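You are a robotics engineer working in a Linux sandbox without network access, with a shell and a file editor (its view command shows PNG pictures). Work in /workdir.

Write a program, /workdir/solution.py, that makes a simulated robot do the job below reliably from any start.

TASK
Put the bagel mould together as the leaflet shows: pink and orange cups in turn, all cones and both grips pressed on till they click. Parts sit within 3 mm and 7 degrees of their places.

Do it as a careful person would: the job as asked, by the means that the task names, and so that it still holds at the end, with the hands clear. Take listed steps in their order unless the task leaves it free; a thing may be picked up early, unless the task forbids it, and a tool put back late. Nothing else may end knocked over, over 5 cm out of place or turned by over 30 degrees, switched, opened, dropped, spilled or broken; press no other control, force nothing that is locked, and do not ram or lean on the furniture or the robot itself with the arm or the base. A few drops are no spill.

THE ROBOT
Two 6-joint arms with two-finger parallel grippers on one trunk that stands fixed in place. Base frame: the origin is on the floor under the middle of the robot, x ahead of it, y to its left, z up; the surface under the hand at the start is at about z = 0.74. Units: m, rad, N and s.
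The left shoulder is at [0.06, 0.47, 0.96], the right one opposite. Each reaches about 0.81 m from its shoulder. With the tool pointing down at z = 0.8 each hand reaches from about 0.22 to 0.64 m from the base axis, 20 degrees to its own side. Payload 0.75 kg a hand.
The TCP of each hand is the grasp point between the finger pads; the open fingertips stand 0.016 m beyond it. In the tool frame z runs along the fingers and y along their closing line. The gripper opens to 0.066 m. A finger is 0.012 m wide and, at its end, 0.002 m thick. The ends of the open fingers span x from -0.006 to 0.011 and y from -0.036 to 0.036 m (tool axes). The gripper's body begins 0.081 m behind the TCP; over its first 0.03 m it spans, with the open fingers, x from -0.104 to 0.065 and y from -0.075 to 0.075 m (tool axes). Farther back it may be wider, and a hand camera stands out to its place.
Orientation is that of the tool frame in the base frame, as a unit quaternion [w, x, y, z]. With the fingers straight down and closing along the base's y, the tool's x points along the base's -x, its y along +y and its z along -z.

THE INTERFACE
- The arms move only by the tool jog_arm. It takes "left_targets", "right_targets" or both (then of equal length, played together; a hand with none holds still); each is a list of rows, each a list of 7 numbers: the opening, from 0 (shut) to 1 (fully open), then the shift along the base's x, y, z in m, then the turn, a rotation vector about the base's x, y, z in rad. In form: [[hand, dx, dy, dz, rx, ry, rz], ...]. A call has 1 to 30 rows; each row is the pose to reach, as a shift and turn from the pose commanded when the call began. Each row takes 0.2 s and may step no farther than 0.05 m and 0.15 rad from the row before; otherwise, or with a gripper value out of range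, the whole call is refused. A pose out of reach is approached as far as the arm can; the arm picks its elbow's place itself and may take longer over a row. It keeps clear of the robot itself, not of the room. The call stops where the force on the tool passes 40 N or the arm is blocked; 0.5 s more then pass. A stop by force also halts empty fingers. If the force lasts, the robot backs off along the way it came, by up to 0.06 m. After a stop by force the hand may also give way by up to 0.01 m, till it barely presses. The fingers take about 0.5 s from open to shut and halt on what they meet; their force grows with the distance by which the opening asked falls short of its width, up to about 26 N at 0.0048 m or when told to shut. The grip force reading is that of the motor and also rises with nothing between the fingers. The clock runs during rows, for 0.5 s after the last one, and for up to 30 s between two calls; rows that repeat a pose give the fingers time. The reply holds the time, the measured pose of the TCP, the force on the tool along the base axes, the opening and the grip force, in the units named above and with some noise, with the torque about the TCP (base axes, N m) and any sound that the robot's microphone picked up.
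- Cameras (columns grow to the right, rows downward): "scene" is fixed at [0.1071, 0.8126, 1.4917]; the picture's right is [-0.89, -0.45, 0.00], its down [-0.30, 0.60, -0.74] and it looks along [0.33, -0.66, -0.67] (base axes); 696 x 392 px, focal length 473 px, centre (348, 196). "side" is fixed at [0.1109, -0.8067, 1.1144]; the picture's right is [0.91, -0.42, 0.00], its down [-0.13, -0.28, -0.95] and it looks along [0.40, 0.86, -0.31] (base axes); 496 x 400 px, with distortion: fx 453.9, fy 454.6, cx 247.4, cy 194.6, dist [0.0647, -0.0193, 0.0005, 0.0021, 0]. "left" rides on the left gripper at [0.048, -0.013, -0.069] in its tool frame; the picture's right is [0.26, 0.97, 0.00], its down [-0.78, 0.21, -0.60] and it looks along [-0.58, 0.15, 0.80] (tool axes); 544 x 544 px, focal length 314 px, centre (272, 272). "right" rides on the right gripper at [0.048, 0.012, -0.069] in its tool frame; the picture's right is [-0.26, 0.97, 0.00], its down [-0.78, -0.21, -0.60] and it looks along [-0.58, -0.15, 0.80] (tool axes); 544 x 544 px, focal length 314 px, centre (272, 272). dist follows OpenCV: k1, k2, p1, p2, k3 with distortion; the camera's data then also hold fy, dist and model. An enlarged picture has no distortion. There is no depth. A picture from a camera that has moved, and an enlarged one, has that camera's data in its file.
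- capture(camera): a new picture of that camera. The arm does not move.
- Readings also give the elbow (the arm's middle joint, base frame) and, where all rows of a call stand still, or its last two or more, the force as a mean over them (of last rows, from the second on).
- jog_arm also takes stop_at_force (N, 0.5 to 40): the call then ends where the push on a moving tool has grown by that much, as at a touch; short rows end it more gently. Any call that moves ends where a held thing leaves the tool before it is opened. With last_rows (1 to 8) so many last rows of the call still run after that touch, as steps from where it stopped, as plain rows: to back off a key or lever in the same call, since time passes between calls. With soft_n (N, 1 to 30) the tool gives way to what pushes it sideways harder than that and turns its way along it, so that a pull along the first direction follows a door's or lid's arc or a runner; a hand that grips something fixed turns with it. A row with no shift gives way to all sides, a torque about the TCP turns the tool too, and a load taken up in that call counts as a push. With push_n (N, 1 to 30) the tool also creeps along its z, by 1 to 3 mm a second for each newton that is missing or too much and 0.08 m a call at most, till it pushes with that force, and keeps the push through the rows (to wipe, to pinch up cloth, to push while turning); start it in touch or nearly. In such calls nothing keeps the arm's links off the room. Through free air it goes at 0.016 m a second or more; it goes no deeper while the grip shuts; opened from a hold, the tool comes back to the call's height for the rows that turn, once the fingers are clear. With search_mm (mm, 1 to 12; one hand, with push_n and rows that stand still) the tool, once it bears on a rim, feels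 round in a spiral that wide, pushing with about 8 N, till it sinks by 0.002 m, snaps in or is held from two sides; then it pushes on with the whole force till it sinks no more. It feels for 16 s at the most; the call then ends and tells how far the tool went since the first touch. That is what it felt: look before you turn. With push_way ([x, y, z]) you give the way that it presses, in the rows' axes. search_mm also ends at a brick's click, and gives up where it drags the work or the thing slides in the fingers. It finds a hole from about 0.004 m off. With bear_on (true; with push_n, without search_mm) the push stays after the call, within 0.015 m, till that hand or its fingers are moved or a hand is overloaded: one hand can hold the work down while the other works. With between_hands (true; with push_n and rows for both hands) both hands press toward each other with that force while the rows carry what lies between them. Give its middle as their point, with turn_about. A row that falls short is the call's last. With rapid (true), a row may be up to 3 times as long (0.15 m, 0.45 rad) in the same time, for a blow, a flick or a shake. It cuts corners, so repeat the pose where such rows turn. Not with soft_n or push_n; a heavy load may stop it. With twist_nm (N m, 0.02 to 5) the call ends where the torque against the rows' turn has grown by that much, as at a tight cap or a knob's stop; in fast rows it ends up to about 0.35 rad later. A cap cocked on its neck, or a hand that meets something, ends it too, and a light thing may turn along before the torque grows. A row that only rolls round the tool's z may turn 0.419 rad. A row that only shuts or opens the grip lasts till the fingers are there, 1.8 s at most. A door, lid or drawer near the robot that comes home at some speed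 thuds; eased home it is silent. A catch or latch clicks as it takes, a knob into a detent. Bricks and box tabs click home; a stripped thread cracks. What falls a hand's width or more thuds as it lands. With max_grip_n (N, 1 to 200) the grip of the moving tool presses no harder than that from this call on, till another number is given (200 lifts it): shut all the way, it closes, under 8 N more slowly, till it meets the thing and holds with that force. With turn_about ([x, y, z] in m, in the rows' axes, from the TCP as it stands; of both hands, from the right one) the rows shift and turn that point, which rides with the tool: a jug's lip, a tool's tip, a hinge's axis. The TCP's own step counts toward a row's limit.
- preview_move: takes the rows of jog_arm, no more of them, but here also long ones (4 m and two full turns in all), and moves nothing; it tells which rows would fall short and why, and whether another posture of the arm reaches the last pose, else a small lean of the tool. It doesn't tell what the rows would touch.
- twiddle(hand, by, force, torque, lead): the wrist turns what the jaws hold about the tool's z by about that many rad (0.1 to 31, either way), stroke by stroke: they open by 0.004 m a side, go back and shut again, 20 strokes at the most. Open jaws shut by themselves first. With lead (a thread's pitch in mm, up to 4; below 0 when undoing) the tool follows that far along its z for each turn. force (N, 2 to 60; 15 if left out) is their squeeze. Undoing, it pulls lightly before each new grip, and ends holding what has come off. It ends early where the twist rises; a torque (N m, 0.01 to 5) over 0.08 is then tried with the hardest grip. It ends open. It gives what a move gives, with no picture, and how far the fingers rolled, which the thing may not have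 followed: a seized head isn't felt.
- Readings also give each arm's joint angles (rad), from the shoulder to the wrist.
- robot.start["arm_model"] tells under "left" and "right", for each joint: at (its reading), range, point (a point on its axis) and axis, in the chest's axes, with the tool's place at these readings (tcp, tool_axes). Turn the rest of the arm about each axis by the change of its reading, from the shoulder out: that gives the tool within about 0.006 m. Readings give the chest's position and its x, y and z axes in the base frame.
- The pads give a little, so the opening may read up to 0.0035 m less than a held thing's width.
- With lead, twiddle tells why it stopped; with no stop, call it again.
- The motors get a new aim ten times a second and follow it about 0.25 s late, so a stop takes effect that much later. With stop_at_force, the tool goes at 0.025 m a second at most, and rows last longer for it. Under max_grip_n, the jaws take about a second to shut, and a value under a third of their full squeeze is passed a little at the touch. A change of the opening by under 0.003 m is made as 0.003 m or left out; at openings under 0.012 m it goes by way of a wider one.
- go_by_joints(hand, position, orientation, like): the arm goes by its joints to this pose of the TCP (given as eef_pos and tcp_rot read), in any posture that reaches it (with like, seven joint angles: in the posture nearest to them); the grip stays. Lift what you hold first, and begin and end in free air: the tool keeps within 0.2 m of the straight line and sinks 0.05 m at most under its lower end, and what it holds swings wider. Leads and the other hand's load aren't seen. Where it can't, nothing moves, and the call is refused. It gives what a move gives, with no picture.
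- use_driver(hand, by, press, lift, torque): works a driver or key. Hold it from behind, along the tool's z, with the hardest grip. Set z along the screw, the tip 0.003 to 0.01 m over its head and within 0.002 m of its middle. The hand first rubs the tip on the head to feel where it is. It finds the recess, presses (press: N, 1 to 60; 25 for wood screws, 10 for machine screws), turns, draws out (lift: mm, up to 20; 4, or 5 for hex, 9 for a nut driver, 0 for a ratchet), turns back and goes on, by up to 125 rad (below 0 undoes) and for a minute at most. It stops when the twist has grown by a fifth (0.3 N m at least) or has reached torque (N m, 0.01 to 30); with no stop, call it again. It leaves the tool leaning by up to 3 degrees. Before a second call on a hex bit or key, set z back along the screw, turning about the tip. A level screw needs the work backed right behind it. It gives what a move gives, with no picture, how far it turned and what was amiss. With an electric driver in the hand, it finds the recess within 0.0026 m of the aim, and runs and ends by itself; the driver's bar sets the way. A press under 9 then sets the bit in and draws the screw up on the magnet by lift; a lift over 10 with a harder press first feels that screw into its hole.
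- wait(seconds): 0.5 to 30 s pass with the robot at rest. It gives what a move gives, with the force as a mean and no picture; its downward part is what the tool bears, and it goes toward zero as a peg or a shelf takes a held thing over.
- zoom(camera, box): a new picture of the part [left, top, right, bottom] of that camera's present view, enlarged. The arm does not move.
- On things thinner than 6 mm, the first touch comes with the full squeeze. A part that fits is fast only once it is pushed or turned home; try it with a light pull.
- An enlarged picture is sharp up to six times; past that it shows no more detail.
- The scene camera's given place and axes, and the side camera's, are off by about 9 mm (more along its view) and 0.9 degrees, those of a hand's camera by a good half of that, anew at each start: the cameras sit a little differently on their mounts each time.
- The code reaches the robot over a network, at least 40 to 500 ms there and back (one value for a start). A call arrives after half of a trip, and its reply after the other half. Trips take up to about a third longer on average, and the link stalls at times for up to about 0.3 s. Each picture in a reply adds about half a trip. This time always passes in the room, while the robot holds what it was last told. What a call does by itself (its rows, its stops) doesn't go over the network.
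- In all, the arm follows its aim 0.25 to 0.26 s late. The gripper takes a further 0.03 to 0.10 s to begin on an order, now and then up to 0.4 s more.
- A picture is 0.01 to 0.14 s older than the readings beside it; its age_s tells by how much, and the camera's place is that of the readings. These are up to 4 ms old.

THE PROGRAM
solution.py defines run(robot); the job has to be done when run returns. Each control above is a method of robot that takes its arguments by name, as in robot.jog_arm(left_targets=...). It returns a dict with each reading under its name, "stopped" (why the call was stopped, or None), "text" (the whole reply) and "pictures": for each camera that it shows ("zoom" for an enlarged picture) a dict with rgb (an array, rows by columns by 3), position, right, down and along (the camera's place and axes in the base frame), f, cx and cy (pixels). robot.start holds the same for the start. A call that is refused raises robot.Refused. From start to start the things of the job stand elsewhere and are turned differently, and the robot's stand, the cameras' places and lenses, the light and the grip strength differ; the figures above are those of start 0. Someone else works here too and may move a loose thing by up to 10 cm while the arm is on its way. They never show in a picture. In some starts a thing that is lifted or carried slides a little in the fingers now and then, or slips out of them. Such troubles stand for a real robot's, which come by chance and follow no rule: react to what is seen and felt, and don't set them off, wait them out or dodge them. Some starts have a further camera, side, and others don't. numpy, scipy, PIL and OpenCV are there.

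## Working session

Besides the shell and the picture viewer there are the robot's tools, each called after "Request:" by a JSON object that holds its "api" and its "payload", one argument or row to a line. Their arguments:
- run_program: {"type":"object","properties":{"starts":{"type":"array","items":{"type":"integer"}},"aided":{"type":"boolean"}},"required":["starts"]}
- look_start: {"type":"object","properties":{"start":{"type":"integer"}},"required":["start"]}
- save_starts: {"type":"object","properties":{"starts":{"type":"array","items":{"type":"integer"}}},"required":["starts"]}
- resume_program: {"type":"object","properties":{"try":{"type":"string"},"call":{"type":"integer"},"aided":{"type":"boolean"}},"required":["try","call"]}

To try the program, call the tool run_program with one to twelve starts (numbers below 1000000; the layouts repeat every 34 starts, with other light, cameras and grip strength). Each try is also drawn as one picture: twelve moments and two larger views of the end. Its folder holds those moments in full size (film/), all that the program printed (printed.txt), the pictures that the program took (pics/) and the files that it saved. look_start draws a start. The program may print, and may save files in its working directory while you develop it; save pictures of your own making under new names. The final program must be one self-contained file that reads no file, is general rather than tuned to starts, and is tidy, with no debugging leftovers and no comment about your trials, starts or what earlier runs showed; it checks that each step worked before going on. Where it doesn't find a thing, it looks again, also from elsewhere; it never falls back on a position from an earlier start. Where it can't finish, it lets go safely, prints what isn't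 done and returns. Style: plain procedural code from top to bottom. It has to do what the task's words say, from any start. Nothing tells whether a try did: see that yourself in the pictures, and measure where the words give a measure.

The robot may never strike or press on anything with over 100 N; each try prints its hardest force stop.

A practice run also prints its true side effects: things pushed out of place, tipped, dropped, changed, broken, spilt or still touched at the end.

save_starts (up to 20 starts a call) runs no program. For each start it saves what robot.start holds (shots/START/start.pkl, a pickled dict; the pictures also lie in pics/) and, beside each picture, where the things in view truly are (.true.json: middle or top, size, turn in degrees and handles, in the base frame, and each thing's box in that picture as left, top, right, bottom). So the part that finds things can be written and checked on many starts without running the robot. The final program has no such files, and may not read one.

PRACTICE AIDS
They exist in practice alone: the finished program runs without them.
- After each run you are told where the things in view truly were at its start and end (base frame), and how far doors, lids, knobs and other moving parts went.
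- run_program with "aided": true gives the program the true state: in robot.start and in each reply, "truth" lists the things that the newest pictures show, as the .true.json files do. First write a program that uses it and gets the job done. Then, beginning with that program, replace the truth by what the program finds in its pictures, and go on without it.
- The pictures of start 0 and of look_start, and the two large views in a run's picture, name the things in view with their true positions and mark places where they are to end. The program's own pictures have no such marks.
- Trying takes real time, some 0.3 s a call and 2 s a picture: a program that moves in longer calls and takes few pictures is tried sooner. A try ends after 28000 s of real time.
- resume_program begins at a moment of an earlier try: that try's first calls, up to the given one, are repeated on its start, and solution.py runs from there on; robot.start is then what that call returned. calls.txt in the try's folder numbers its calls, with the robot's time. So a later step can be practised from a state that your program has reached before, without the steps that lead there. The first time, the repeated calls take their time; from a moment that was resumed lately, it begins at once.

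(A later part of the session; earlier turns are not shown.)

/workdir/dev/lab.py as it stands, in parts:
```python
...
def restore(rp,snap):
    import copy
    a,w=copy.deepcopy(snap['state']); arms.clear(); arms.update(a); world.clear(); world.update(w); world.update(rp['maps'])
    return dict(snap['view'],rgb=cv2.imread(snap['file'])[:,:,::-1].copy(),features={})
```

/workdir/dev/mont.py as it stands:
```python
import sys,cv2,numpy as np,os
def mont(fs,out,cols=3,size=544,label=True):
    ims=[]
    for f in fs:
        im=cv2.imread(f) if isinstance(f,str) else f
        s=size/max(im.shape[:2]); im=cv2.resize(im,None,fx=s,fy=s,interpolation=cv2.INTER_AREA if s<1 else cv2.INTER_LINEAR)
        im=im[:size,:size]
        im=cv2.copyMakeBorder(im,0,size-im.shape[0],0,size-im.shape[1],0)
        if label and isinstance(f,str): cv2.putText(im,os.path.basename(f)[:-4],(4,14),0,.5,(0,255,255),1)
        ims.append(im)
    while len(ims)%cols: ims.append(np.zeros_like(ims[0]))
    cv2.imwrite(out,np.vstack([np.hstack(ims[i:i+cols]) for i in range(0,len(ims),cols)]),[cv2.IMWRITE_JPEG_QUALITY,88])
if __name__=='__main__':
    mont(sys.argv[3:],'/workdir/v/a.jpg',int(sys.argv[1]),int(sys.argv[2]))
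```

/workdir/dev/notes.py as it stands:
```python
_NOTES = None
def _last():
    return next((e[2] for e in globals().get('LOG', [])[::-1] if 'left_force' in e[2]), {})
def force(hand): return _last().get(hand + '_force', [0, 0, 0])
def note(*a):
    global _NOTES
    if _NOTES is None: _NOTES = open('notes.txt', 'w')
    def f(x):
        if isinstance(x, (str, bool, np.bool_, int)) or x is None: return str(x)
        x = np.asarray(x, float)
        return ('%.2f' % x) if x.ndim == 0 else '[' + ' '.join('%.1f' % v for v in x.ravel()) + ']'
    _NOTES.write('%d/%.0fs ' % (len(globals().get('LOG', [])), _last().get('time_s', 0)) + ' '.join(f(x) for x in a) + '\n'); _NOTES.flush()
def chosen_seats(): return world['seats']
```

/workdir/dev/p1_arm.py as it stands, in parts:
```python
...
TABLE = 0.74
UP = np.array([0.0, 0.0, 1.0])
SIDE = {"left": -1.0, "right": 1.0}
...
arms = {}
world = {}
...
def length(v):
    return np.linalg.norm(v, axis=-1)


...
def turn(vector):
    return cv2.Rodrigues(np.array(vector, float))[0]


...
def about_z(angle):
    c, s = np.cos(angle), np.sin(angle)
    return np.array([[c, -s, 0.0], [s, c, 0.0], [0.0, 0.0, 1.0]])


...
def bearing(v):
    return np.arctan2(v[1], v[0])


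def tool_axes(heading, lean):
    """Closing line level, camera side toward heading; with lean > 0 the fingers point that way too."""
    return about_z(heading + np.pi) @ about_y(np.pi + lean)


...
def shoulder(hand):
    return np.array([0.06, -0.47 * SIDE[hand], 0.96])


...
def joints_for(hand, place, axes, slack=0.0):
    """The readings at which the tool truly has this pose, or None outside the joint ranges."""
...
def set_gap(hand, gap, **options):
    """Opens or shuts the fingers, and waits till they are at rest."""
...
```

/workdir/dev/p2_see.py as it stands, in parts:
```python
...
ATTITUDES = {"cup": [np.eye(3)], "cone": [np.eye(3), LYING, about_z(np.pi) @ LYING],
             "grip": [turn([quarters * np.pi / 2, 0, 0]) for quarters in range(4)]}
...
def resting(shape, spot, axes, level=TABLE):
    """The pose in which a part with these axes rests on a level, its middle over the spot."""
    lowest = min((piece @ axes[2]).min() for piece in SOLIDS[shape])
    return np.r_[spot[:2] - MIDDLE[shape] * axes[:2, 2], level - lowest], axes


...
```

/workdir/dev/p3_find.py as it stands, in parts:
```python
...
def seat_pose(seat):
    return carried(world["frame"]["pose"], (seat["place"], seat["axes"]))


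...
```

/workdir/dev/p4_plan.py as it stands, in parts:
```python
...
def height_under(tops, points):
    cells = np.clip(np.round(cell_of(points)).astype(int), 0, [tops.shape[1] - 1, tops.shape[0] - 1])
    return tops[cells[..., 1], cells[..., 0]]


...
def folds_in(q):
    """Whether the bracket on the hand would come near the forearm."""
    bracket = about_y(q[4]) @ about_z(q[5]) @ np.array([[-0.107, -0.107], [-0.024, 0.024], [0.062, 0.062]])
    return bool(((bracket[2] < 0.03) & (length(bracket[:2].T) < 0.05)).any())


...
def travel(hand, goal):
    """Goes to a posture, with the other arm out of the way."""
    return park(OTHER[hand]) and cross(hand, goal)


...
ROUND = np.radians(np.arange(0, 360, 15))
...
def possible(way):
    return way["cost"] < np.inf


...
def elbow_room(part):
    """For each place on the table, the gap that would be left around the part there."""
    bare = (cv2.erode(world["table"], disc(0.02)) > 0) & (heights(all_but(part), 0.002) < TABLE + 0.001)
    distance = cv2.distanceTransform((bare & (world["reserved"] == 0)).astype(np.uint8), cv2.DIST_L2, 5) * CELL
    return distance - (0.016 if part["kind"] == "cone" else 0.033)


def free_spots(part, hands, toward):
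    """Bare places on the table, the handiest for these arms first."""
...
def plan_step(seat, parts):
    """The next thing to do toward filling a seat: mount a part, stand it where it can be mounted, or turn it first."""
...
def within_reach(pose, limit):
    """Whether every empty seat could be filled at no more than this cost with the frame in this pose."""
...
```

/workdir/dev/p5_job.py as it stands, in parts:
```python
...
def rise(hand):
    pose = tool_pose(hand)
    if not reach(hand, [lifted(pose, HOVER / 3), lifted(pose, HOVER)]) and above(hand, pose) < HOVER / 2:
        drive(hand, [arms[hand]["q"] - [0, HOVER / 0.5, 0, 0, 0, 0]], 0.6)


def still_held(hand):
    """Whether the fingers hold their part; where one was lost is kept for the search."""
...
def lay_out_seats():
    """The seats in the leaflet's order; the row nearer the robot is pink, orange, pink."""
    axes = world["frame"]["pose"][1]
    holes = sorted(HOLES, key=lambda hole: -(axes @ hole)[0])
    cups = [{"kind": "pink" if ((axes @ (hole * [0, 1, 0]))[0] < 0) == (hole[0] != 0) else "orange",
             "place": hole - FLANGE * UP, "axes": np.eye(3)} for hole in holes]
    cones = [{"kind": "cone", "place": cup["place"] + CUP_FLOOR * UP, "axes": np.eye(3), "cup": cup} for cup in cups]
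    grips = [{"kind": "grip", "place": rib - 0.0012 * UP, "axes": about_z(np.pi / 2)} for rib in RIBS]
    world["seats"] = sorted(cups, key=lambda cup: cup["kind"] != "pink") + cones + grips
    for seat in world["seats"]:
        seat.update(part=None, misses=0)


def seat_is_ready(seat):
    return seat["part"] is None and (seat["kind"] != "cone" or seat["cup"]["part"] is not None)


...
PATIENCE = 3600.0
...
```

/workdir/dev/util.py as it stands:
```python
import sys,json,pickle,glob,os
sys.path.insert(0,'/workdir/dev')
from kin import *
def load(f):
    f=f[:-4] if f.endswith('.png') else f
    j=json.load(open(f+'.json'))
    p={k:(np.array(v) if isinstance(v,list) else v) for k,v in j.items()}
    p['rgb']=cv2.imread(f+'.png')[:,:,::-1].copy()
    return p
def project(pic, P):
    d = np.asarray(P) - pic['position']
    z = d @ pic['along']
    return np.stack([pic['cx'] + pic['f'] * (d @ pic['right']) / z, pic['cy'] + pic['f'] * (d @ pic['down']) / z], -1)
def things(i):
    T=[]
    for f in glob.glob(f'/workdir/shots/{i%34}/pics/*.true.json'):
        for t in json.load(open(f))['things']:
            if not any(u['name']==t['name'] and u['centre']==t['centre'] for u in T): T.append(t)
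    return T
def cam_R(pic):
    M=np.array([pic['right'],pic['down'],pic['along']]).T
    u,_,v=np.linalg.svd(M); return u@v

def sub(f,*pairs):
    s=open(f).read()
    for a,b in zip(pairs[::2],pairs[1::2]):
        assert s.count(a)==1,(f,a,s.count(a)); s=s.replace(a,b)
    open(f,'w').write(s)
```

```bash
cd /workdir/dev; cat sim.py
```

```text
# a kinematic stand-in with flat rendering, to run the program's logic offline
import sys,os,pickle,time,importlib.util,numpy as np,cv2
sys.path.insert(0,'/workdir/dev')
from util import things
from scipy.spatial.transform import Rotation
def module():
    spec=importlib.util.spec_from_file_location('sol',os.environ.get('SOL','/workdir/solution.py')); m=importlib.util.module_from_spec(spec); spec.loader.exec_module(m); return m
KIND={'pink ring cup':'pink','orange ring cup':'orange','centre cone':'cone','end grip':'grip'}
COL={'pink':(200,120,175),'orange':(200,75,30),'cone':(235,230,220),'grip':(45,150,135)}
BAND=np.array([3,21,8,3.4,4,3.5])*1e-3
def sag(q):
    u,f=.306*np.sin(q[1]+.1974),.3*np.sin(q[1]+q[2]); return np.array([0,.063*u+.038*f,.031*f,0,0.001,0])
def layout(M,i):
    T=things(i); parts=[]; f=[t for t in T if t['name']=='mould frame'][0]
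    frame=(np.r_[f['centre'][:2],.756],M.about_z(np.radians(f['yaw'])))
    for t in T:
        k=KIND.get(t['name'])
        if k and not any(p['kind']==k and M.length(M.middle(p)[:2]-t['centre'][:2])<.008 for p in parts):
            R=M.about_z(np.radians(t['yaw'])+(np.pi/2 if k=='grip' else 0))@(M.LYING if k=='cone' else np.eye(3))
            parts.append(dict(kind=k,pose=M.resting(M.SHAPE[k],np.array(t['centre']),R),merit=1.,view=0))
    lf=[t for t in T if t['name']=='leaflet']; lf=lf[0] if lf else dict(centre=[max([.79,f['centre'][0]+.23]+[M.middle(p)[0]+.143 for p in parts if abs(M.middle(p)[1]-f['centre'][1]*.5)<.25]),f['centre'][1]*.5,0],yaw=-90)
    return frame,parts,(np.r_[lf['centre'][:2],.74],M.about_z(np.radians(lf['yaw'])+np.pi/2))
class Robot:
    class Refused(Exception): pass
    def __init__(s,i,M,slips=0):
        s.M=M; s.rng=np.random.default_rng(i); s.slips=slips
        s.start=pickle.load(open(f'/workdir/shots/{i%34}/start.pkl','rb')); s.r=dict(s.start); s.frame,s.parts,s.leaf=layout(M,i)
        s.q={h:np.delete(s.start[h+'_joint angles'],2) for h in M.SIDE}; s.P={h:M.forward(h,s.q[h]-sag(s.q[h])) for h in M.SIDE}
        s.off={h:s.rng.normal(size=6)*[.01,.005,.005,.03,.03,.03] for h in M.SIDE}; s.gap={h:.066 for h in M.SIDE}; s.held={h:None for h in M.SIDE}; s.n=0; s.t=0; s.sound=''; s.drag=None
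    def tool(s,h): return s.M.forward(h,s.q[h]+s.off[h])
    def reply(s,stop=None):
        s.n+=1; s.t+=.8
        for h in s.q:
            s.r[h+'_joint angles']=list(np.insert(np.round(s.q[h]/.00153)*.00153,2,0)); s.r[h+'_finger_gap']=s.gap[h]
        r=dict(s.r,pictures={},text='',heard=s.sound,time_s=s.t,stopped=stop); s.sound=''; return r
    def seats(s,k):
        M=s.M; P=[h-M.FLANGE*M.UP for h in M.HOLES] if k in('pink','orange') else [h+(M.CUP_FLOOR-M.FLANGE)*M.UP for h in M.HOLES] if k=='cone' else M.RIBS
        return [s.frame[0]+s.frame[1]@p for p in P]
    def drop(s,h):
        M=s.M; p=s.held[h][0]; s.held[h]=None; R=p['pose'][1]; near=[c for c in s.seats(p['kind']) if M.length(c[:2]-p['pose'][0][:2])<(.02 if p.get('fast') else .003)]
        if R[2,2]>.9:
            R=M.about_z(M.bearing(R[:,0]))
            if near: p['pose']=(near[0],R); p['in']=True; return
            p['pose']=M.resting(M.SHAPE[p['kind']],p['pose'][0],R)
        else: p['pose']=M.resting(M.SHAPE[p['kind']],M.middle(p),M.about_z(M.bearing(R[:,2]))@M.LYING if p['kind']=='cone' else np.eye(3))
    def fingers(s,h,want):
        M=s.M; T=s.tool(h)
        if s.held[h]:
            if want>s.gap[h]: s.drop(h); s.gap[h]=want
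            return
        if s.drag:
            if want>s.gap[h]: s.drag=None; s.gap[h]=want
            return
        tip=T[0]+T[1]@M.TIP
        if want<.02 and tip[2]<.755 and any(M.length((s.frame[0]+s.frame[1]@(a+b)/2-tip)[:2])<.012 for a in M.HOLES for b in M.HOLES if .08<M.length(a-b)<.09):
            s.drag=M.seen_from(T,s.frame); s.gap[h]=.024; return
        for p in s.parts:
            pl,ax=M.seen_from(T,p['pose'])
            if p['kind']=='cone' and p['pose'][1][2,2]<.5 or p['kind']=='grip':
                a=p['pose'][1][:,2 if p['kind']=='cone' else 0]; d=M.wrap(4*(M.bearing(T[1][:,1])-M.bearing(a)))/4
                if want<.01 and M.length(M.middle(p)-tip)<.02 and abs(d)<.55: pl,ax=M.seen_from(T,(tip+M.about_z(d)@(p['pose'][0]-tip),M.about_z(d)@p['pose'][1]))
            P=np.vstack([np.vstack([q,(q+np.roll(q,40,0))/2,(3*q+np.roll(q,40,0))/4]) for q in M.solids(p)])@ax.T+pl-M.TIP
            if p['kind']=='grip': P=np.array([(x,y,z) for x in np.linspace(-.03,.03,31) for y in np.linspace(-.01,.01,5) for z in (0,.005,.01,.014)])@ax.T+pl-M.TIP
            P=P[(abs(P[:,0])<.006)&(P[:,2]<0)&(P[:,2]>-.03)]
            if len(P) and abs(P[:,1]).max()<s.gap[h]/2+.001 and want<np.ptp(P[:,1]):
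                pl=pl-[0,(P[:,1].max()+P[:,1].min())/2,0]; s.held[h]=(p,(pl,ax)); s.gap[h]=np.ptp(P[:,1])-.001; p['in']=False; return
        s.gap[h]=want
    def jog_arm(s,left_targets=None,right_targets=None,**k):
        M=s.M
        for h,rows in (('left',left_targets),('right',right_targets)):
            if rows is None: continue
            a=np.vstack([np.zeros(7),rows]); assert 1<=len(rows)<=30
            for u,v in zip(a,a[1:]): assert M.length(u[1:4]-v[1:4])<=.05 and M.length(M.turn_of(M.turn(u[4:])@M.turn(v[4:]).T))<=.15,(u,v)
            for row in a[1:]:
                s.t+=.2; p,R=s.P[h]; p=p+row[1:4]; R=M.turn(row[4:])@R; T0=s.tool(h)
                c=M.inverse(h,p,R); c=c+sag(c); s.q[h]=np.clip(s.q[h],c-BAND,c+BAND); s.fingers(h,row[0]*.066); T=s.tool(h)
                tip=T[0]+T[1]@M.TIP
                if s.drag: s.frame=M.level_pose(M.carried(T,s.drag))
                if s.held[h]:
                    o,hold=s.held[h]; o['pose']=M.carried(T,hold)
                    if o['kind'] in('cone','grip') and not o.get('fast') and any(M.length(c[:2]-o['pose'][0][:2])<.002 and o['pose'][0][2]<c[2]-.002 for c in s.seats(o['kind'])): s.sound='snap'; o['fast']=True
                    if s.rng.random()<s.slips and o['pose'][0][2]>.77: s.drop(h); s.gap[h]=0; s.P[h]=M.forward(h,s.q[h]-sag(s.q[h])); print('slip',o['kind'],np.round(o['pose'][0],3),'frame',np.round(s.frame[0],3),'in',o.get('in')); return s.reply('the held thing left')
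            s.P[h]=(p,R)
        return s.reply()
    def wait(s,**k): return s.reply()
    def capture(s,camera):
        M=s.M; h=camera; s.n+=1; s.t+=.4; T=s.tool(h); cam=M.carried(T,(M.MOUNT_PLACE[h],M.MOUNT_AXES[h])); view=dict(f=313.9*2,centre=np.array([543.5,543.5])); im=np.full((1088,1088,3),(225,195,165),np.uint8)
        def poly(pose,P,col):
            pc=M.seen_from(cam,pose); L=P@pc[1].T+pc[0]
            if (L[:,2]<.005).any():
                A,B=L[L[:,2]>=.005],L[L[:,2]<.005]
                if not len(A): return
                t=((A[:,None,2]-.005)/(A[:,None,2]-B[None,:,2]))[...,None]; L=np.vstack([A,(A[:,None]*(1-t)+B[None]*t).reshape(-1,3)])
            u=(view['centre']+view['f']*L[:,:2]/L[:,2:]).astype(np.float32); ok,c=cv2.intersectConvexConvex(cv2.convexHull(u),np.float32([[-9,-9],[1100,-9],[1100,1100],[-9,1100]]))
            if ok>0: cv2.fillConvexPoly(im,np.round(c*16).astype(np.int32),col,8,4)
        I=(np.zeros(3),np.eye(3)); green=(80,100,85); x0=min(.28,min(M.middle(p)[0] for p in layout0)-.04)
        poly(I,np.array([[x,y,.74] for x in (x0,.95) for y in (-.58,.66)]),green)
        poly(s.leaf,np.array([[x,y,z] for x,z in ((-.096,0),(.096,0),(0,.265)) for y in (-.21,.21)]),(235,235,235))
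        poly(s.frame,M.slab(.1336,.0918,.004,0,-.016),(110,115,110)); poly(s.frame,M.slab(.1336,.0918,.004,0),(215,215,215))
        for g in (1,-1): poly(s.frame,np.array([[.13,.041,0],[.13,-.041,0],[.1597,.034,0],[.1597,-.034,0]])*g,(215,215,215))
        for hole in M.HOLES: poly(s.frame,M.lathe((.0293,-.001))+hole,(50,60,52))
        heldp=[x[0] for x in s.held.values() if x]
        for p in sorted(s.parts,key=lambda p:(any(p is o for o in heldp),p['kind']=='cone' and bool(p.get('in')),-M.length(M.middle(p)-cam[0]))):
            for piece in M.solids(p)[:2 if p.get('in') and p['kind'] in('pink','orange') else 3]: poly(p['pose'],piece,COL[p['kind']])
        for g in (1,-1): poly(T,(np.array([[.005,0,0],[-.005,0,0],[.005,.001,0],[.0096,.0125,-.024],[-.0172,.0033,-.036],[.015,.028,-.06],[-.025,.005,-.06],[.015,.005,-.06]])+M.TIP+[0,s.gap[h]/2,0])*[1,g,1],(40,40,42))
        rgb=cv2.GaussianBlur(cv2.resize(im,(544,544),interpolation=cv2.INTER_AREA),(0,0),.6); R=M.carried(M.forward(h,s.q[h]),(M.MOUNT_PLACE[h],M.MOUNT_AXES[h]))
        cv2.imwrite(f'{s.n:03d}_{h}.jpg',rgb[:,:,::-1])
        return dict(stopped=None,text='',pictures={h:dict(rgb=rgb,position=R[0],right=R[1][:,0],down=R[1][:,1],along=R[1][:,2],f=313.9,cx=272,cy=272)})
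if __name__=='__main__':
    for i in sys.argv[1:]:
        d=f'/tmp/mock/{i}'; os.system(f'rm -rf {d}'); os.makedirs(d); os.chdir(d); M=module(); M.calibrate_camera=lambda views:(M.arms[views[0]['hand']].update(mount=(M.MOUNT_PLACE[views[0]['hand']],M.MOUNT_AXES[views[0]['hand']])),1.0)[1]; r=Robot(int(i),M,float(os.environ.get('SLIP',0))); layout0=[dict(p) for p in r.parts]; t=time.time(); M.run(r)
        print(i,'calls',r.n,'sim',round(r.t),'in',sum(bool(p.get('in')) for p in r.parts),'fast',sum(bool(p.get('fast')) for p in r.parts),'of',len(r.parts))
```

```bash
cd /workdir/dev; cat > u4.py <<'EOF'
exec(open('/workdir/dev/lab.py').read())
def lab(p):
    z=p[1][2,2]; return 'U' if z>.9 else 'B' if z<-.7 else 'S' if abs(z)<.45 else '?'
rng=np.random.default_rng(int(sys.argv[1]))
for f in sys.argv[2:]:
    rp=pickle.load(open(f,'rb'))
    s=[s for s in rp['snaps'] if s['by'][1]=='take'][-1]
    for q in (1,2,3,2):
        restore(rp,s); world['reserved'][:]=0
        seat=[x for x in world['seats'] if x['part'] is None][0]
        for x in world['seats']: x['misses']=0
        part={'kind':'grip','failures':[],'merit':.8}; world['parts']=[]
        room=elbow_room(part)
        while True:
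            spot=seat_pose(seat)[0]+np.r_[rng.normal(size=2)*.06,0]
            if height_under(room,spot)>0.0: break
        part['pose']=resting('grip',spot,about_z(rng.uniform(0,6.28))@ATTITUDES['grip'][q]); world['parts']=[part]
        out=['%s(%.0f,%.0f)'%(lab(part['pose']),*(spot[:2]*1000))]; t=time.time()
        for _ in range(6):
            way=plan_step(seat,[part])
            if not possible(way): out.append('NO WAY'); break
            if way['spot'] is None: out.append('mount %s %.1f'%(way['hand'],way['cost'])); break
            R=way['goal'][1]; tilt=np.degrees(np.arccos(min(1,abs(R[2]).max())))
            out.append('-%s %s %.1f tilt%.0f-> %s(%.0f,%.0f)'%(way['hand'][0],way['style']['name'],way['cost'],tilt,lab(way['goal']),*(way['spot'][:2]*1000)))
            A=[about_z(bearing(R[:,0]))@a for a in ATTITUDES['grip']]
            part['pose']=resting('grip',way['spot'],max(A,key=lambda a:np.trace(a.T@R)))
        print(os.path.basename(f)[7:-4],' '.join(out),'%.0fs'%(time.time()-t),flush=True)
EOF
(python3 u4.py 1 /tmp/rp_021_start12[4-7].pkl > /tmp/u4a.txt 2>&1 &); timeout 280 python3 u4.py 2 /tmp/rp_021_start13[0-3].pkl; sleep 5; cat /tmp/u4a.txt
```

```text
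start130 S(726,141) NO WAY 0s
start130 B(665,89) NO WAY 0s
start130 S(669,84) NO WAY 0s
start130 B(665,196) -l (0.06, -0.6, 0.0) 6.6 tilt17-> S(500,320) -l (0.06, 0.72, 0.0) 2.9 tilt2-> U(560,380) mount left 2.0 5s
start131 S(601,249) -l (0.06, 0.72, 0.0) 4.0 tilt2-> U(580,300) mount left 1.1 2s
start131 B(604,268) -l (0.06, 0.62, 0.0) 6.3 tilt7-> S(500,300) -l (0.06, 0.72, 0.0) 2.1 tilt2-> U(580,300) mount left 1.1 5s
start131 S(545,279) -l (0.06, -0.72, 0.0) 3.2 tilt10-> U(580,340) mount left 1.1 2s
start131 B(596,348) -l (0.06, 0.72, 0.0) 5.6 tilt2-> S(520,320) -l (0.06, 0.72, 0.0) 2.1 tilt2-> U(580,300) mount left 1.1 5s
start132 S(364,210) -l (0.06, 0.72, 0.0) 2.7 tilt2-> U(500,320) mount left 1.1 2s
start132 B(496,191) -l (0.06, 0.72, 0.0) 5.0 tilt2-> S(460,240) -l (0.06, 0.72, 0.0) 2.1 tilt2-> U(500,320) mount left 1.1 5s
start132 S(329,155) -l (0.016, 0.25, 0.0) 3.8 tilt0-> S(420,220) -l (0.06, 0.62, 0.0) 2.4 tilt7-> U(500,320) mount left 1.1 5s
start132 B(327,178) -l (0.02, 0.25, 0.0) 3.8 tilt0-> B(420,220) -l (0.06, 0.72, 0.0) 4.7 tilt2-> S(480,240) -l (0.06, 0.72, 0.0) 2.1 tilt2-> U(500,320) mount left 1.1 10s
start133 S(389,-235) NO WAY 4s
start133 B(377,-51) -r (0.06, -0.8, 0.0) 5.9 tilt5-> S(500,-400) NO WAY 6s
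start133 S(373,-83) -r (0.016, 0.25, 0.0) 3.8 tilt0-> S(460,-300) NO WAY 6s
start133 B(353,-142) -r (0.06, 0.72, 0.0) 5.8 tilt2-> S(520,-440) NO WAY 5s
start124 S(565,205) -l (0.016, 0.25, 0.0) 3.9 tilt0-> S(440,240) -l (0.06, 0.72, 0.0) 2.2 tilt2-> U(360,120) mount left 1.1 4s
start124 B(466,210) -l (0.06, 0.72, 0.0) 4.7 tilt2-> S(480,300) -l (0.06, 0.72, 0.0) 2.1 tilt2-> U(360,120) mount left 1.1 5s
start124 S(622,216) -l (0.016, -0.3, 0.0) 4.2 tilt0-> S(360,80) -r (0.06, 0.62, 0.0) 2.5 tilt7-> U(340,0) mount left 1.2 5s
start124 B(557,283) -l (0.06, 0.72, 0.0) 5.2 tilt2-> S(500,300) -l (0.06, 0.62, 0.0) 2.4 tilt7-> U(360,120) mount left 1.1 3s
start125 S(533,311) -l (0.06, 0.62, 0.0) 2.5 tilt7-> U(380,100) mount left 1.1 2s
start125 B(526,241) -l (0.06, -0.6, 0.0) 8.3 tilt17-> S(480,280) -l (0.06, 0.72, 0.0) 2.1 tilt2-> U(380,100) mount left 1.1 4s
start125 S(507,234) -l (0.06, 0.72, 0.0) 2.1 tilt2-> U(380,100) mount left 1.1 2s
start125 B(529,235) -l (0.02, 0.25, 0.0) 3.8 tilt0-> B(380,100) -l (0.06, 0.72, 0.0) 4.7 tilt2-> S(380,140) -l (0.06, 0.62, 0.0) 2.4 tilt7-> U(380,100) mount left 1.1 7s
start126 S(417,140) -l (0.06, 0.72, 0.0) 3.1 tilt2-> U(420,200) mount left 1.1 2s
start126 B(543,193) -l (0.06, 0.72, 0.0) 4.7 tilt2-> S(460,220) -l (0.06, 0.72, 0.0) 2.1 tilt2-> U(420,200) mount left 1.1 4s
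start126 S(491,171) -l (0.016, 0.25, 0.0) 3.8 tilt0-> S(520,260) -l (0.06, 0.72, 0.0) 2.2 tilt2-> U(420,200) mount left 1.1 5s
start126 B(543,211) -l (0.06, 0.72, 0.0) 5.5 tilt2-> S(440,220) -l (0.06, 0.72, 0.0) 2.1 tilt2-> U(420,200) mount left 1.1 4s
start127 S(362,65) -l (0.06, 0.72, 0.0) 2.4 tilt2-> U(460,120) mount left 1.3 2s
start127 B(440,78) -l (0.06, 0.72, 0.0) 4.8 tilt2-> S(420,180) -l (0.06, 0.72, 0.0) 2.4 tilt2-> U(460,120) mount left 1.3 4s
start127 S(486,125) -l (0.016, 0.0, 0.0) 3.8 tilt0-> S(440,180) -l (0.06, 0.72, 0.0) 2.4 tilt2-> U(460,120) mount left 1.3 5s
start127 B(509,81) -l (0.06, 0.72, 0.0) 4.8 tilt2-> S(460,220) -l (0.06, 0.72, 0.0) 2.4 tilt2-> U(460,120) mount left 1.3 4s
```

```bash
cd /workdir/dev; cat > u5.py <<'EOF'
exec(open('/workdir/dev/lab.py').read())
for f in sys.argv[1:]:
    rp=pickle.load(open(f,'rb'))
    s=[s for s in rp['snaps'] if s['by'][1]=='take'][-1]; restore(rp,s)
    print([ (x['kind'],(seat_pose(x)[0]*1000).round()) for x in world['seats'] if x['part'] is None], world['frame']['pose'][0])
    for p in ((.726,.141),(.665,.089),(.669,.084)): print(height_under(world['room'],np.array([[p[0]+d,p[1],0] for d in (0,.03,.06,.09)])), [length(np.array(p)-shoulder(h)[:2]).round(3) for h in SIDE])
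EOF
python3 u5.py /tmp/rp_021_start133.pkl /tmp/rp_021_start130.pkl; ./build.sh 4000 p1_arm.py p2_see.py p3_find.py p4_plan.py p5_job.py notes.py; python3 mkfinal.py /tmp/fin.py; cd /workdir/dev; time SOL=/tmp/fin.py python3 sim.py 3
```

```text
[('cone', array([ 451., -138.,  744.])), ('grip', array([537.,  81., 755.]))] [ 0.50864769 -0.0642231   0.7546494 ]
[0.74  0.818 0.908 0.998] [np.float64(0.743), np.float64(0.904)]
[0.74  0.74  0.74  0.818] [np.float64(0.715), np.float64(0.824)]
[0.74 0.74 0.74 0.83] [np.float64(0.721), np.float64(0.823)]
[('grip', array([618.,  72., 756.]))] [0.48338074 0.0120691  0.75596509]
[0.74  0.74  0.812 0.902] [np.float64(0.743), np.float64(0.904)]
[0.74 0.74 0.74 0.74] [np.float64(0.715), np.float64(0.824)]
[0.74 0.74 0.74 0.74] [np.float64(0.721), np.float64(0.823)]
1955 lines
The mould is complete.
3 calls 655 sim 1068 in 14 fast 8 of 14
real	1m11.408s
user	1m16.211s
sys	0m0.860s
```

```bash
cd /workdir/dev; cat > tumble.py <<'EOF'
_mount, _count = mount, [0]
def open_seats():
    return [seat for seat in world["seats"] if seat["kind"] == "grip" and seat_is_ready(seat) and seat["tries"] < 12]
def make_room(limit, _m=make_room):
    if not within_reach(world["frame"]["pose"], limit): _m(limit)
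def mount(hand, seat):
    if not seat.get("tumbled"):
        seat["tumbled"] = True; _count[0] += 1
        spot = free_spots(arms[hand]["held"], [hand], seat_pose(seat)[0])[0]
        roll = (1.15, 1.45)[_count[0] % 2]
        qs = [joints_for(hand, spot + (TABLE + 0.085) * UP, tool_axes(h, 0.1) @ turn([s * roll, 0, 0])) for h in ROUND for s in (1, -1)]
        qs = [q for q in qs if q is not None and not folds_in(q)]
        if not qs: qs = [q for q in [joints_for(hand, spot + (TABLE + 0.085) * UP, tool_axes(h, 0.1) @ turn([s * 0.9, 0, 0])) for h in ROUND for s in (1, -1)] if q is not None and not folds_in(q)]
        if qs and travel(hand, min(qs, key=strain)):
            note("FORCED DROP", spot * 1000)
            set_gap(hand, 0.05); rise(hand); set_gap(hand, 0.0); still_held(hand); return
    _mount(hand, seat)
_missing = missing
def inspect(_i=inspect):
    global PATIENCE
    _i()
    if world["seats"] and "tries" in world["seats"][0] and not open_seats():
        for seat in world["seats"]:
            if seat["kind"] != "grip": seat["kind"] = "grip"
        world["seats"] = world["seats"][-2:]; PATIENCE = 0
EOF
python3 - <<'EOF'
s=open('/workdir/dev/tumble.py').read()
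s=s.replace('''        for seat in world["seats"]:
            if seat["kind"] != "grip": seat["kind"] = "grip"
''','')
open('/workdir/dev/tumble.py','w').write(s)
EOF
cat guard.py devtools.py; ./build.sh 1500 p1_arm.py p2_see.py p3_find.py p4_plan.py p5_job.py notes.py tumble.py; python3 -c "import ast;ast.parse(open('/workdir/solution.py').read())"
```

```text
import faulthandler as _fh, sys as _sys
_fh.dump_traceback_later(LIMIT_S, exit=True, file=open('hang.txt', 'w'))
import pickle as _pk, time as _tm
LOG = []
class _Spy:
    def __init__(self, robot):
        self._r = robot; self.start = robot.start; self.Refused = robot.Refused; self.n = 0
    def __getattr__(self, name):
        f = getattr(self._r, name)
        def g(**kw):
            t = _tm.time(); r = f(**kw); self.n += 1
            e = {k: v for k, v in r.items() if k != 'pictures'}
            e['pictures'] = {c: {k: v for k, v in p.items() if k != 'rgb'} for c, p in r['pictures'].items()}
            e['real'] = _tm.time() - t
            LOG.append((name, kw, e))
            return r
        return g
_run = run
def run(robot):
    _pk.dump({k: v for k, v in robot.start.items() if k != 'pictures'}, open('start.pkl', 'wb'))
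    t = _tm.time(); spy = _Spy(robot)
    try:
        _run(spy)
    finally:
        _pk.dump(LOG, open('log.pkl', 'wb'))
        print('real', round(_tm.time() - t), 'in calls', round(sum(e[2]['real'] for e in LOG)), 'calls', len(LOG), 'cpu', round(_tm.process_time()))
```

Request:
{"api": "run_program", "payload": {
  "starts": [147,125,126,132]
}}

```text
start 147: the program ran to its end; ended at 467 s after 230 calls; force stops 0; side effects: none; picture: runs/026_start147/film.png
truly, at the start (base frame, m): mould frame middle [0.558, -0.106, 0.753], turned -84.0 degrees; pink ring cup middle [0.33, 0.33, 0.754], turned -125.0 degrees; orange ring cup middle [0.377, -0.052, 0.754], turned -171.0 degrees; pink ring cup middle [0.525, 0.424, 0.754], turned 154.0 degrees; orange ring cup middle [0.443, 0.152, 0.754], turned -159.0 degrees; pink ring cup middle [0.581, 0.32, 0.754], turned -170.0 degrees; orange ring cup middle [0.44, 0.321, 0.754], turned 116.0 degrees; centre cone middle [0.538, 0.166, 0.748], turned 103.0 degrees; centre cone middle [0.435, -0.377, 0.748], turned -158.0 degrees; centre cone middle [0.541, -0.37, 0.748], turned 13.0 degrees; centre cone middle [0.389, -0.241, 0.748], turned -134.0 degrees; centre cone middle [0.362, -0.183, 0.748], turned 94.0 degrees; centre cone middle [0.407, -0.125, 0.748], turned 26.0 degrees; end grip middle [0.355, -0.313, 0.748], turned -170.0 degrees; end grip middle [0.624, -0.451, 0.748], turned -60.0 degrees
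truly, at the end (base frame, m): mould frame middle [0.56, -0.106, 0.753], turned -84.0 degrees; pink ring cup middle [0.33, 0.33, 0.754], turned -125.0 degrees; orange ring cup middle [0.348, -0.07, 0.754], turned -171.0 degrees; pink ring cup middle [0.525, 0.424, 0.754], turned 154.0 degrees; orange ring cup middle [0.443, 0.152, 0.754], turned -159.0 degrees; pink ring cup middle [0.581, 0.32, 0.754], turned -170.0 degrees; orange ring cup middle [0.44, 0.321, 0.754], turned 116.0 degrees; centre cone middle [0.538, 0.166, 0.748], turned 103.0 degrees; centre cone middle [0.435, -0.377, 0.748], turned -158.0 degrees; centre cone middle [0.541, -0.37, 0.748], turned 13.0 degrees; centre cone middle [0.389, -0.241, 0.748], turned -134.0 degrees; centre cone middle [0.362, -0.183, 0.748], turned 94.0 degrees; centre cone middle [0.407, -0.125, 0.748], turned 26.0 degrees; end grip middle [0.576, -0.253, 0.765], turned 96.0 degrees; end grip middle [0.543, 0.041, 0.765], turned 96.0 degrees
A grip slipped out of the fingers and has to be found again.
The mould is complete.
real 516 in calls 491 calls 230 cpu 26

start 125: the program ran to its end; ended at 365 s after 197 calls; force stops 0; side effects: none; picture: runs/026_start125/film.png
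truly, at the start (base frame, m): mould frame middle [0.555, 0.045, 0.753], turned 90.0 degrees; pink ring cup middle [0.318, 0.393, 0.754], turned 57.0 degrees; orange ring cup middle [0.442, 0.617, 0.754], turned -158.0 degrees; pink ring cup middle [0.433, 0.382, 0.754], turned 147.0 degrees; orange ring cup middle [0.662, 0.567, 0.754], turned 95.0 degrees; pink ring cup middle [0.581, 0.374, 0.754], turned 68.0 degrees; orange ring cup middle [0.391, 0.257, 0.754], turned -59.0 degrees; centre cone middle [0.349, 0.141, 0.748], turned -28.0 degrees; centre cone middle [0.411, -0.252, 0.748], turned 104.0 degrees; centre cone middle [0.41, -0.055, 0.748], turned 26.0 degrees; centre cone middle [0.355, -0.02, 0.748], turned 73.0 degrees; centre cone middle [0.656, -0.29, 0.748], turned 20.0 degrees; centre cone middle [0.537, -0.161, 0.748], turned 88.0 degrees; end grip middle [0.365, 0.08, 0.748], turned -123.0 degrees; end grip middle [0.324, -0.235, 0.748], turned -135.0 degrees; leaflet middle [0.798, 0.194, 0.873], turned -84.0 degrees
truly, at the end (base frame, m): mould frame middle [0.556, 0.044, 0.753], turned 89.0 degrees; pink ring cup middle [0.318, 0.393, 0.754], turned 57.0 degrees; orange ring cup middle [0.442, 0.617, 0.754], turned -158.0 degrees; pink ring cup middle [0.433, 0.382, 0.754], turned 147.0 degrees; orange ring cup middle [0.662, 0.567, 0.754], turned 95.0 degrees; pink ring cup middle [0.581, 0.374, 0.754], turned 68.0 degrees; orange ring cup middle [0.391, 0.257, 0.754], turned -59.0 degrees; centre cone middle [0.349, 0.141, 0.748], turned -28.0 degrees; centre cone middle [0.411, -0.252, 0.748], turned 104.0 degrees; centre cone middle [0.41, -0.055, 0.748], turned 26.0 degrees; centre cone middle [0.355, -0.02, 0.748], turned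 73.0 degrees; centre cone middle [0.656, -0.29, 0.748], turned 20.0 degrees; centre cone middle [0.537, -0.161, 0.748], turned 88.0 degrees; end grip middle [0.558, 0.192, 0.765], turned 90.0 degrees; end grip middle [0.554, -0.104, 0.765], turned 89.0 degrees; pumpkin seed jar middle [0.455, -0.83, 0.778], turned -80.0 degrees
A grip slipped out of the fingers and has to be found again.
The mould is complete.
real 393 in calls 369 calls 197 cpu 24

start 126: the program ran to its end; ended at 365 s after 200 calls; force stops 0; side effects: none; picture: runs/026_start126/film.png
truly, at the start (base frame, m): mould frame middle [0.507, -0.018, 0.753], turned -86.0 degrees; pink ring cup middle [0.478, 0.43, 0.754], turned 116.0 degrees; orange ring cup middle [0.312, 0.186, 0.754], turned 106.0 degrees; pink ring cup middle [0.443, 0.283, 0.754], turned 22.0 degrees; orange ring cup middle [0.353, 0.423, 0.754], turned 56.0 degrees; pink ring cup middle [0.56, 0.241, 0.754], turned -145.0 degrees; orange ring cup middle [0.326, 0.086, 0.754], turned -150.0 degrees; centre cone middle [0.405, -0.414, 0.748], turned 112.0 degrees; centre cone middle [0.387, -0.352, 0.748], turned -158.0 degrees; centre cone middle [0.362, -0.187, 0.748], turned -39.0 degrees; centre cone middle [0.643, -0.059, 0.748], turned -72.0 degrees; centre cone middle [0.476, -0.335, 0.748], turned -63.0 degrees; centre cone middle [0.419, -0.257, 0.748], turned -119.0 degrees; end grip middle [0.427, -0.518, 0.748], turned 41.0 degrees; end grip middle [0.527, -0.254, 0.748], turned 89.0 degrees
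truly, at the end (base frame, m): mould frame middle [0.506, -0.018, 0.753], turned -86.0 degrees; pink ring cup middle [0.478, 0.43, 0.754], turned 116.0 degrees; orange ring cup middle [0.312, 0.186, 0.754], turned 106.0 degrees; pink ring cup middle [0.443, 0.283, 0.754], turned 22.0 degrees; orange ring cup middle [0.353, 0.423, 0.754], turned 56.0 degrees; pink ring cup middle [0.56, 0.241, 0.754], turned -145.0 degrees; orange ring cup middle [0.326, 0.086, 0.754], turned -150.0 degrees; centre cone middle [0.405, -0.414, 0.748], turned 112.0 degrees; centre cone middle [0.387, -0.352, 0.748], turned -158.0 degrees; centre cone middle [0.362, -0.187, 0.748], turned -39.0 degrees; centre cone middle [0.643, -0.059, 0.748], turned -72.0 degrees; centre cone middle [0.476, -0.335, 0.748], turned -63.0 degrees; centre cone middle [0.419, -0.257, 0.748], turned -119.0 degrees; end grip middle [0.517, -0.166, 0.765], turned -86.0 degrees; end grip middle [0.496, 0.129, 0.765], turned 93.0 degrees
A grip slipped out of the fingers and has to be found again.
The mould is complete.
real 379 in calls 355 calls 200 cpu 25

start 132: the program ran to its end; ended at 506 s after 298 calls; force stops 0; side effects: none; picture: runs/026_start132/film.png
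truly, at the start (base frame, m): mould frame middle [0.461, 0.005, 0.753], turned 156.0 degrees; pink ring cup middle [0.302, 0.21, 0.754], turned -15.0 degrees; orange ring cup middle [0.707, 0.288, 0.754], turned -38.0 degrees; pink ring cup middle [0.417, 0.375, 0.754], turned -170.0 degrees; orange ring cup middle [0.434, 0.222, 0.754], turned -46.0 degrees; pink ring cup middle [0.61, 0.322, 0.754], turned -101.0 degrees; orange ring cup middle [0.299, 0.309, 0.754], turned -143.0 degrees; centre cone middle [0.304, -0.19, 0.748], turned -180.0 degrees; centre cone middle [0.312, -0.408, 0.748], turned -32.0 degrees; centre cone middle [0.413, -0.23, 0.748], turned -94.0 degrees; centre cone middle [0.529, -0.182, 0.748], turned 135.0 degrees; centre cone middle [0.34, -0.272, 0.748], turned -77.0 degrees; centre cone middle [0.63, -0.29, 0.748], turned 69.0 degrees; end grip middle [0.408, -0.295, 0.748], turned -117.0 degrees; end grip middle [0.737, -0.317, 0.748], turned -88.0 degrees
truly, at the end (base frame, m): mould frame middle [0.459, 0.003, 0.753], turned 155.0 degrees; pink ring cup middle [0.302, 0.21, 0.754], turned -15.0 degrees; orange ring cup middle [0.707, 0.288, 0.754], turned -38.0 degrees; pink ring cup middle [0.417, 0.375, 0.754], turned -170.0 degrees; orange ring cup middle [0.434, 0.222, 0.754], turned -46.0 degrees; pink ring cup middle [0.61, 0.322, 0.754], turned -101.0 degrees; orange ring cup middle [0.299, 0.309, 0.754], turned -143.0 degrees; centre cone middle [0.304, -0.19, 0.748], turned -180.0 degrees; centre cone middle [0.312, -0.408, 0.748], turned -32.0 degrees; centre cone middle [0.413, -0.23, 0.748], turned -94.0 degrees; centre cone middle [0.529, -0.182, 0.748], turned 135.0 degrees; centre cone middle [0.34, -0.272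, 0.748], turned -77.0 degrees; centre cone middle [0.63, -0.29, 0.748], turned 69.0 degrees; end grip middle [0.593, -0.06, 0.765], turned 155.0 degrees; end grip middle [0.325, 0.065, 0.765], turned -25.0 degrees
A grip slipped out of the fingers and has to be found again.
The mould is complete.
real 577 in calls 545 calls 298 cpu 32
```

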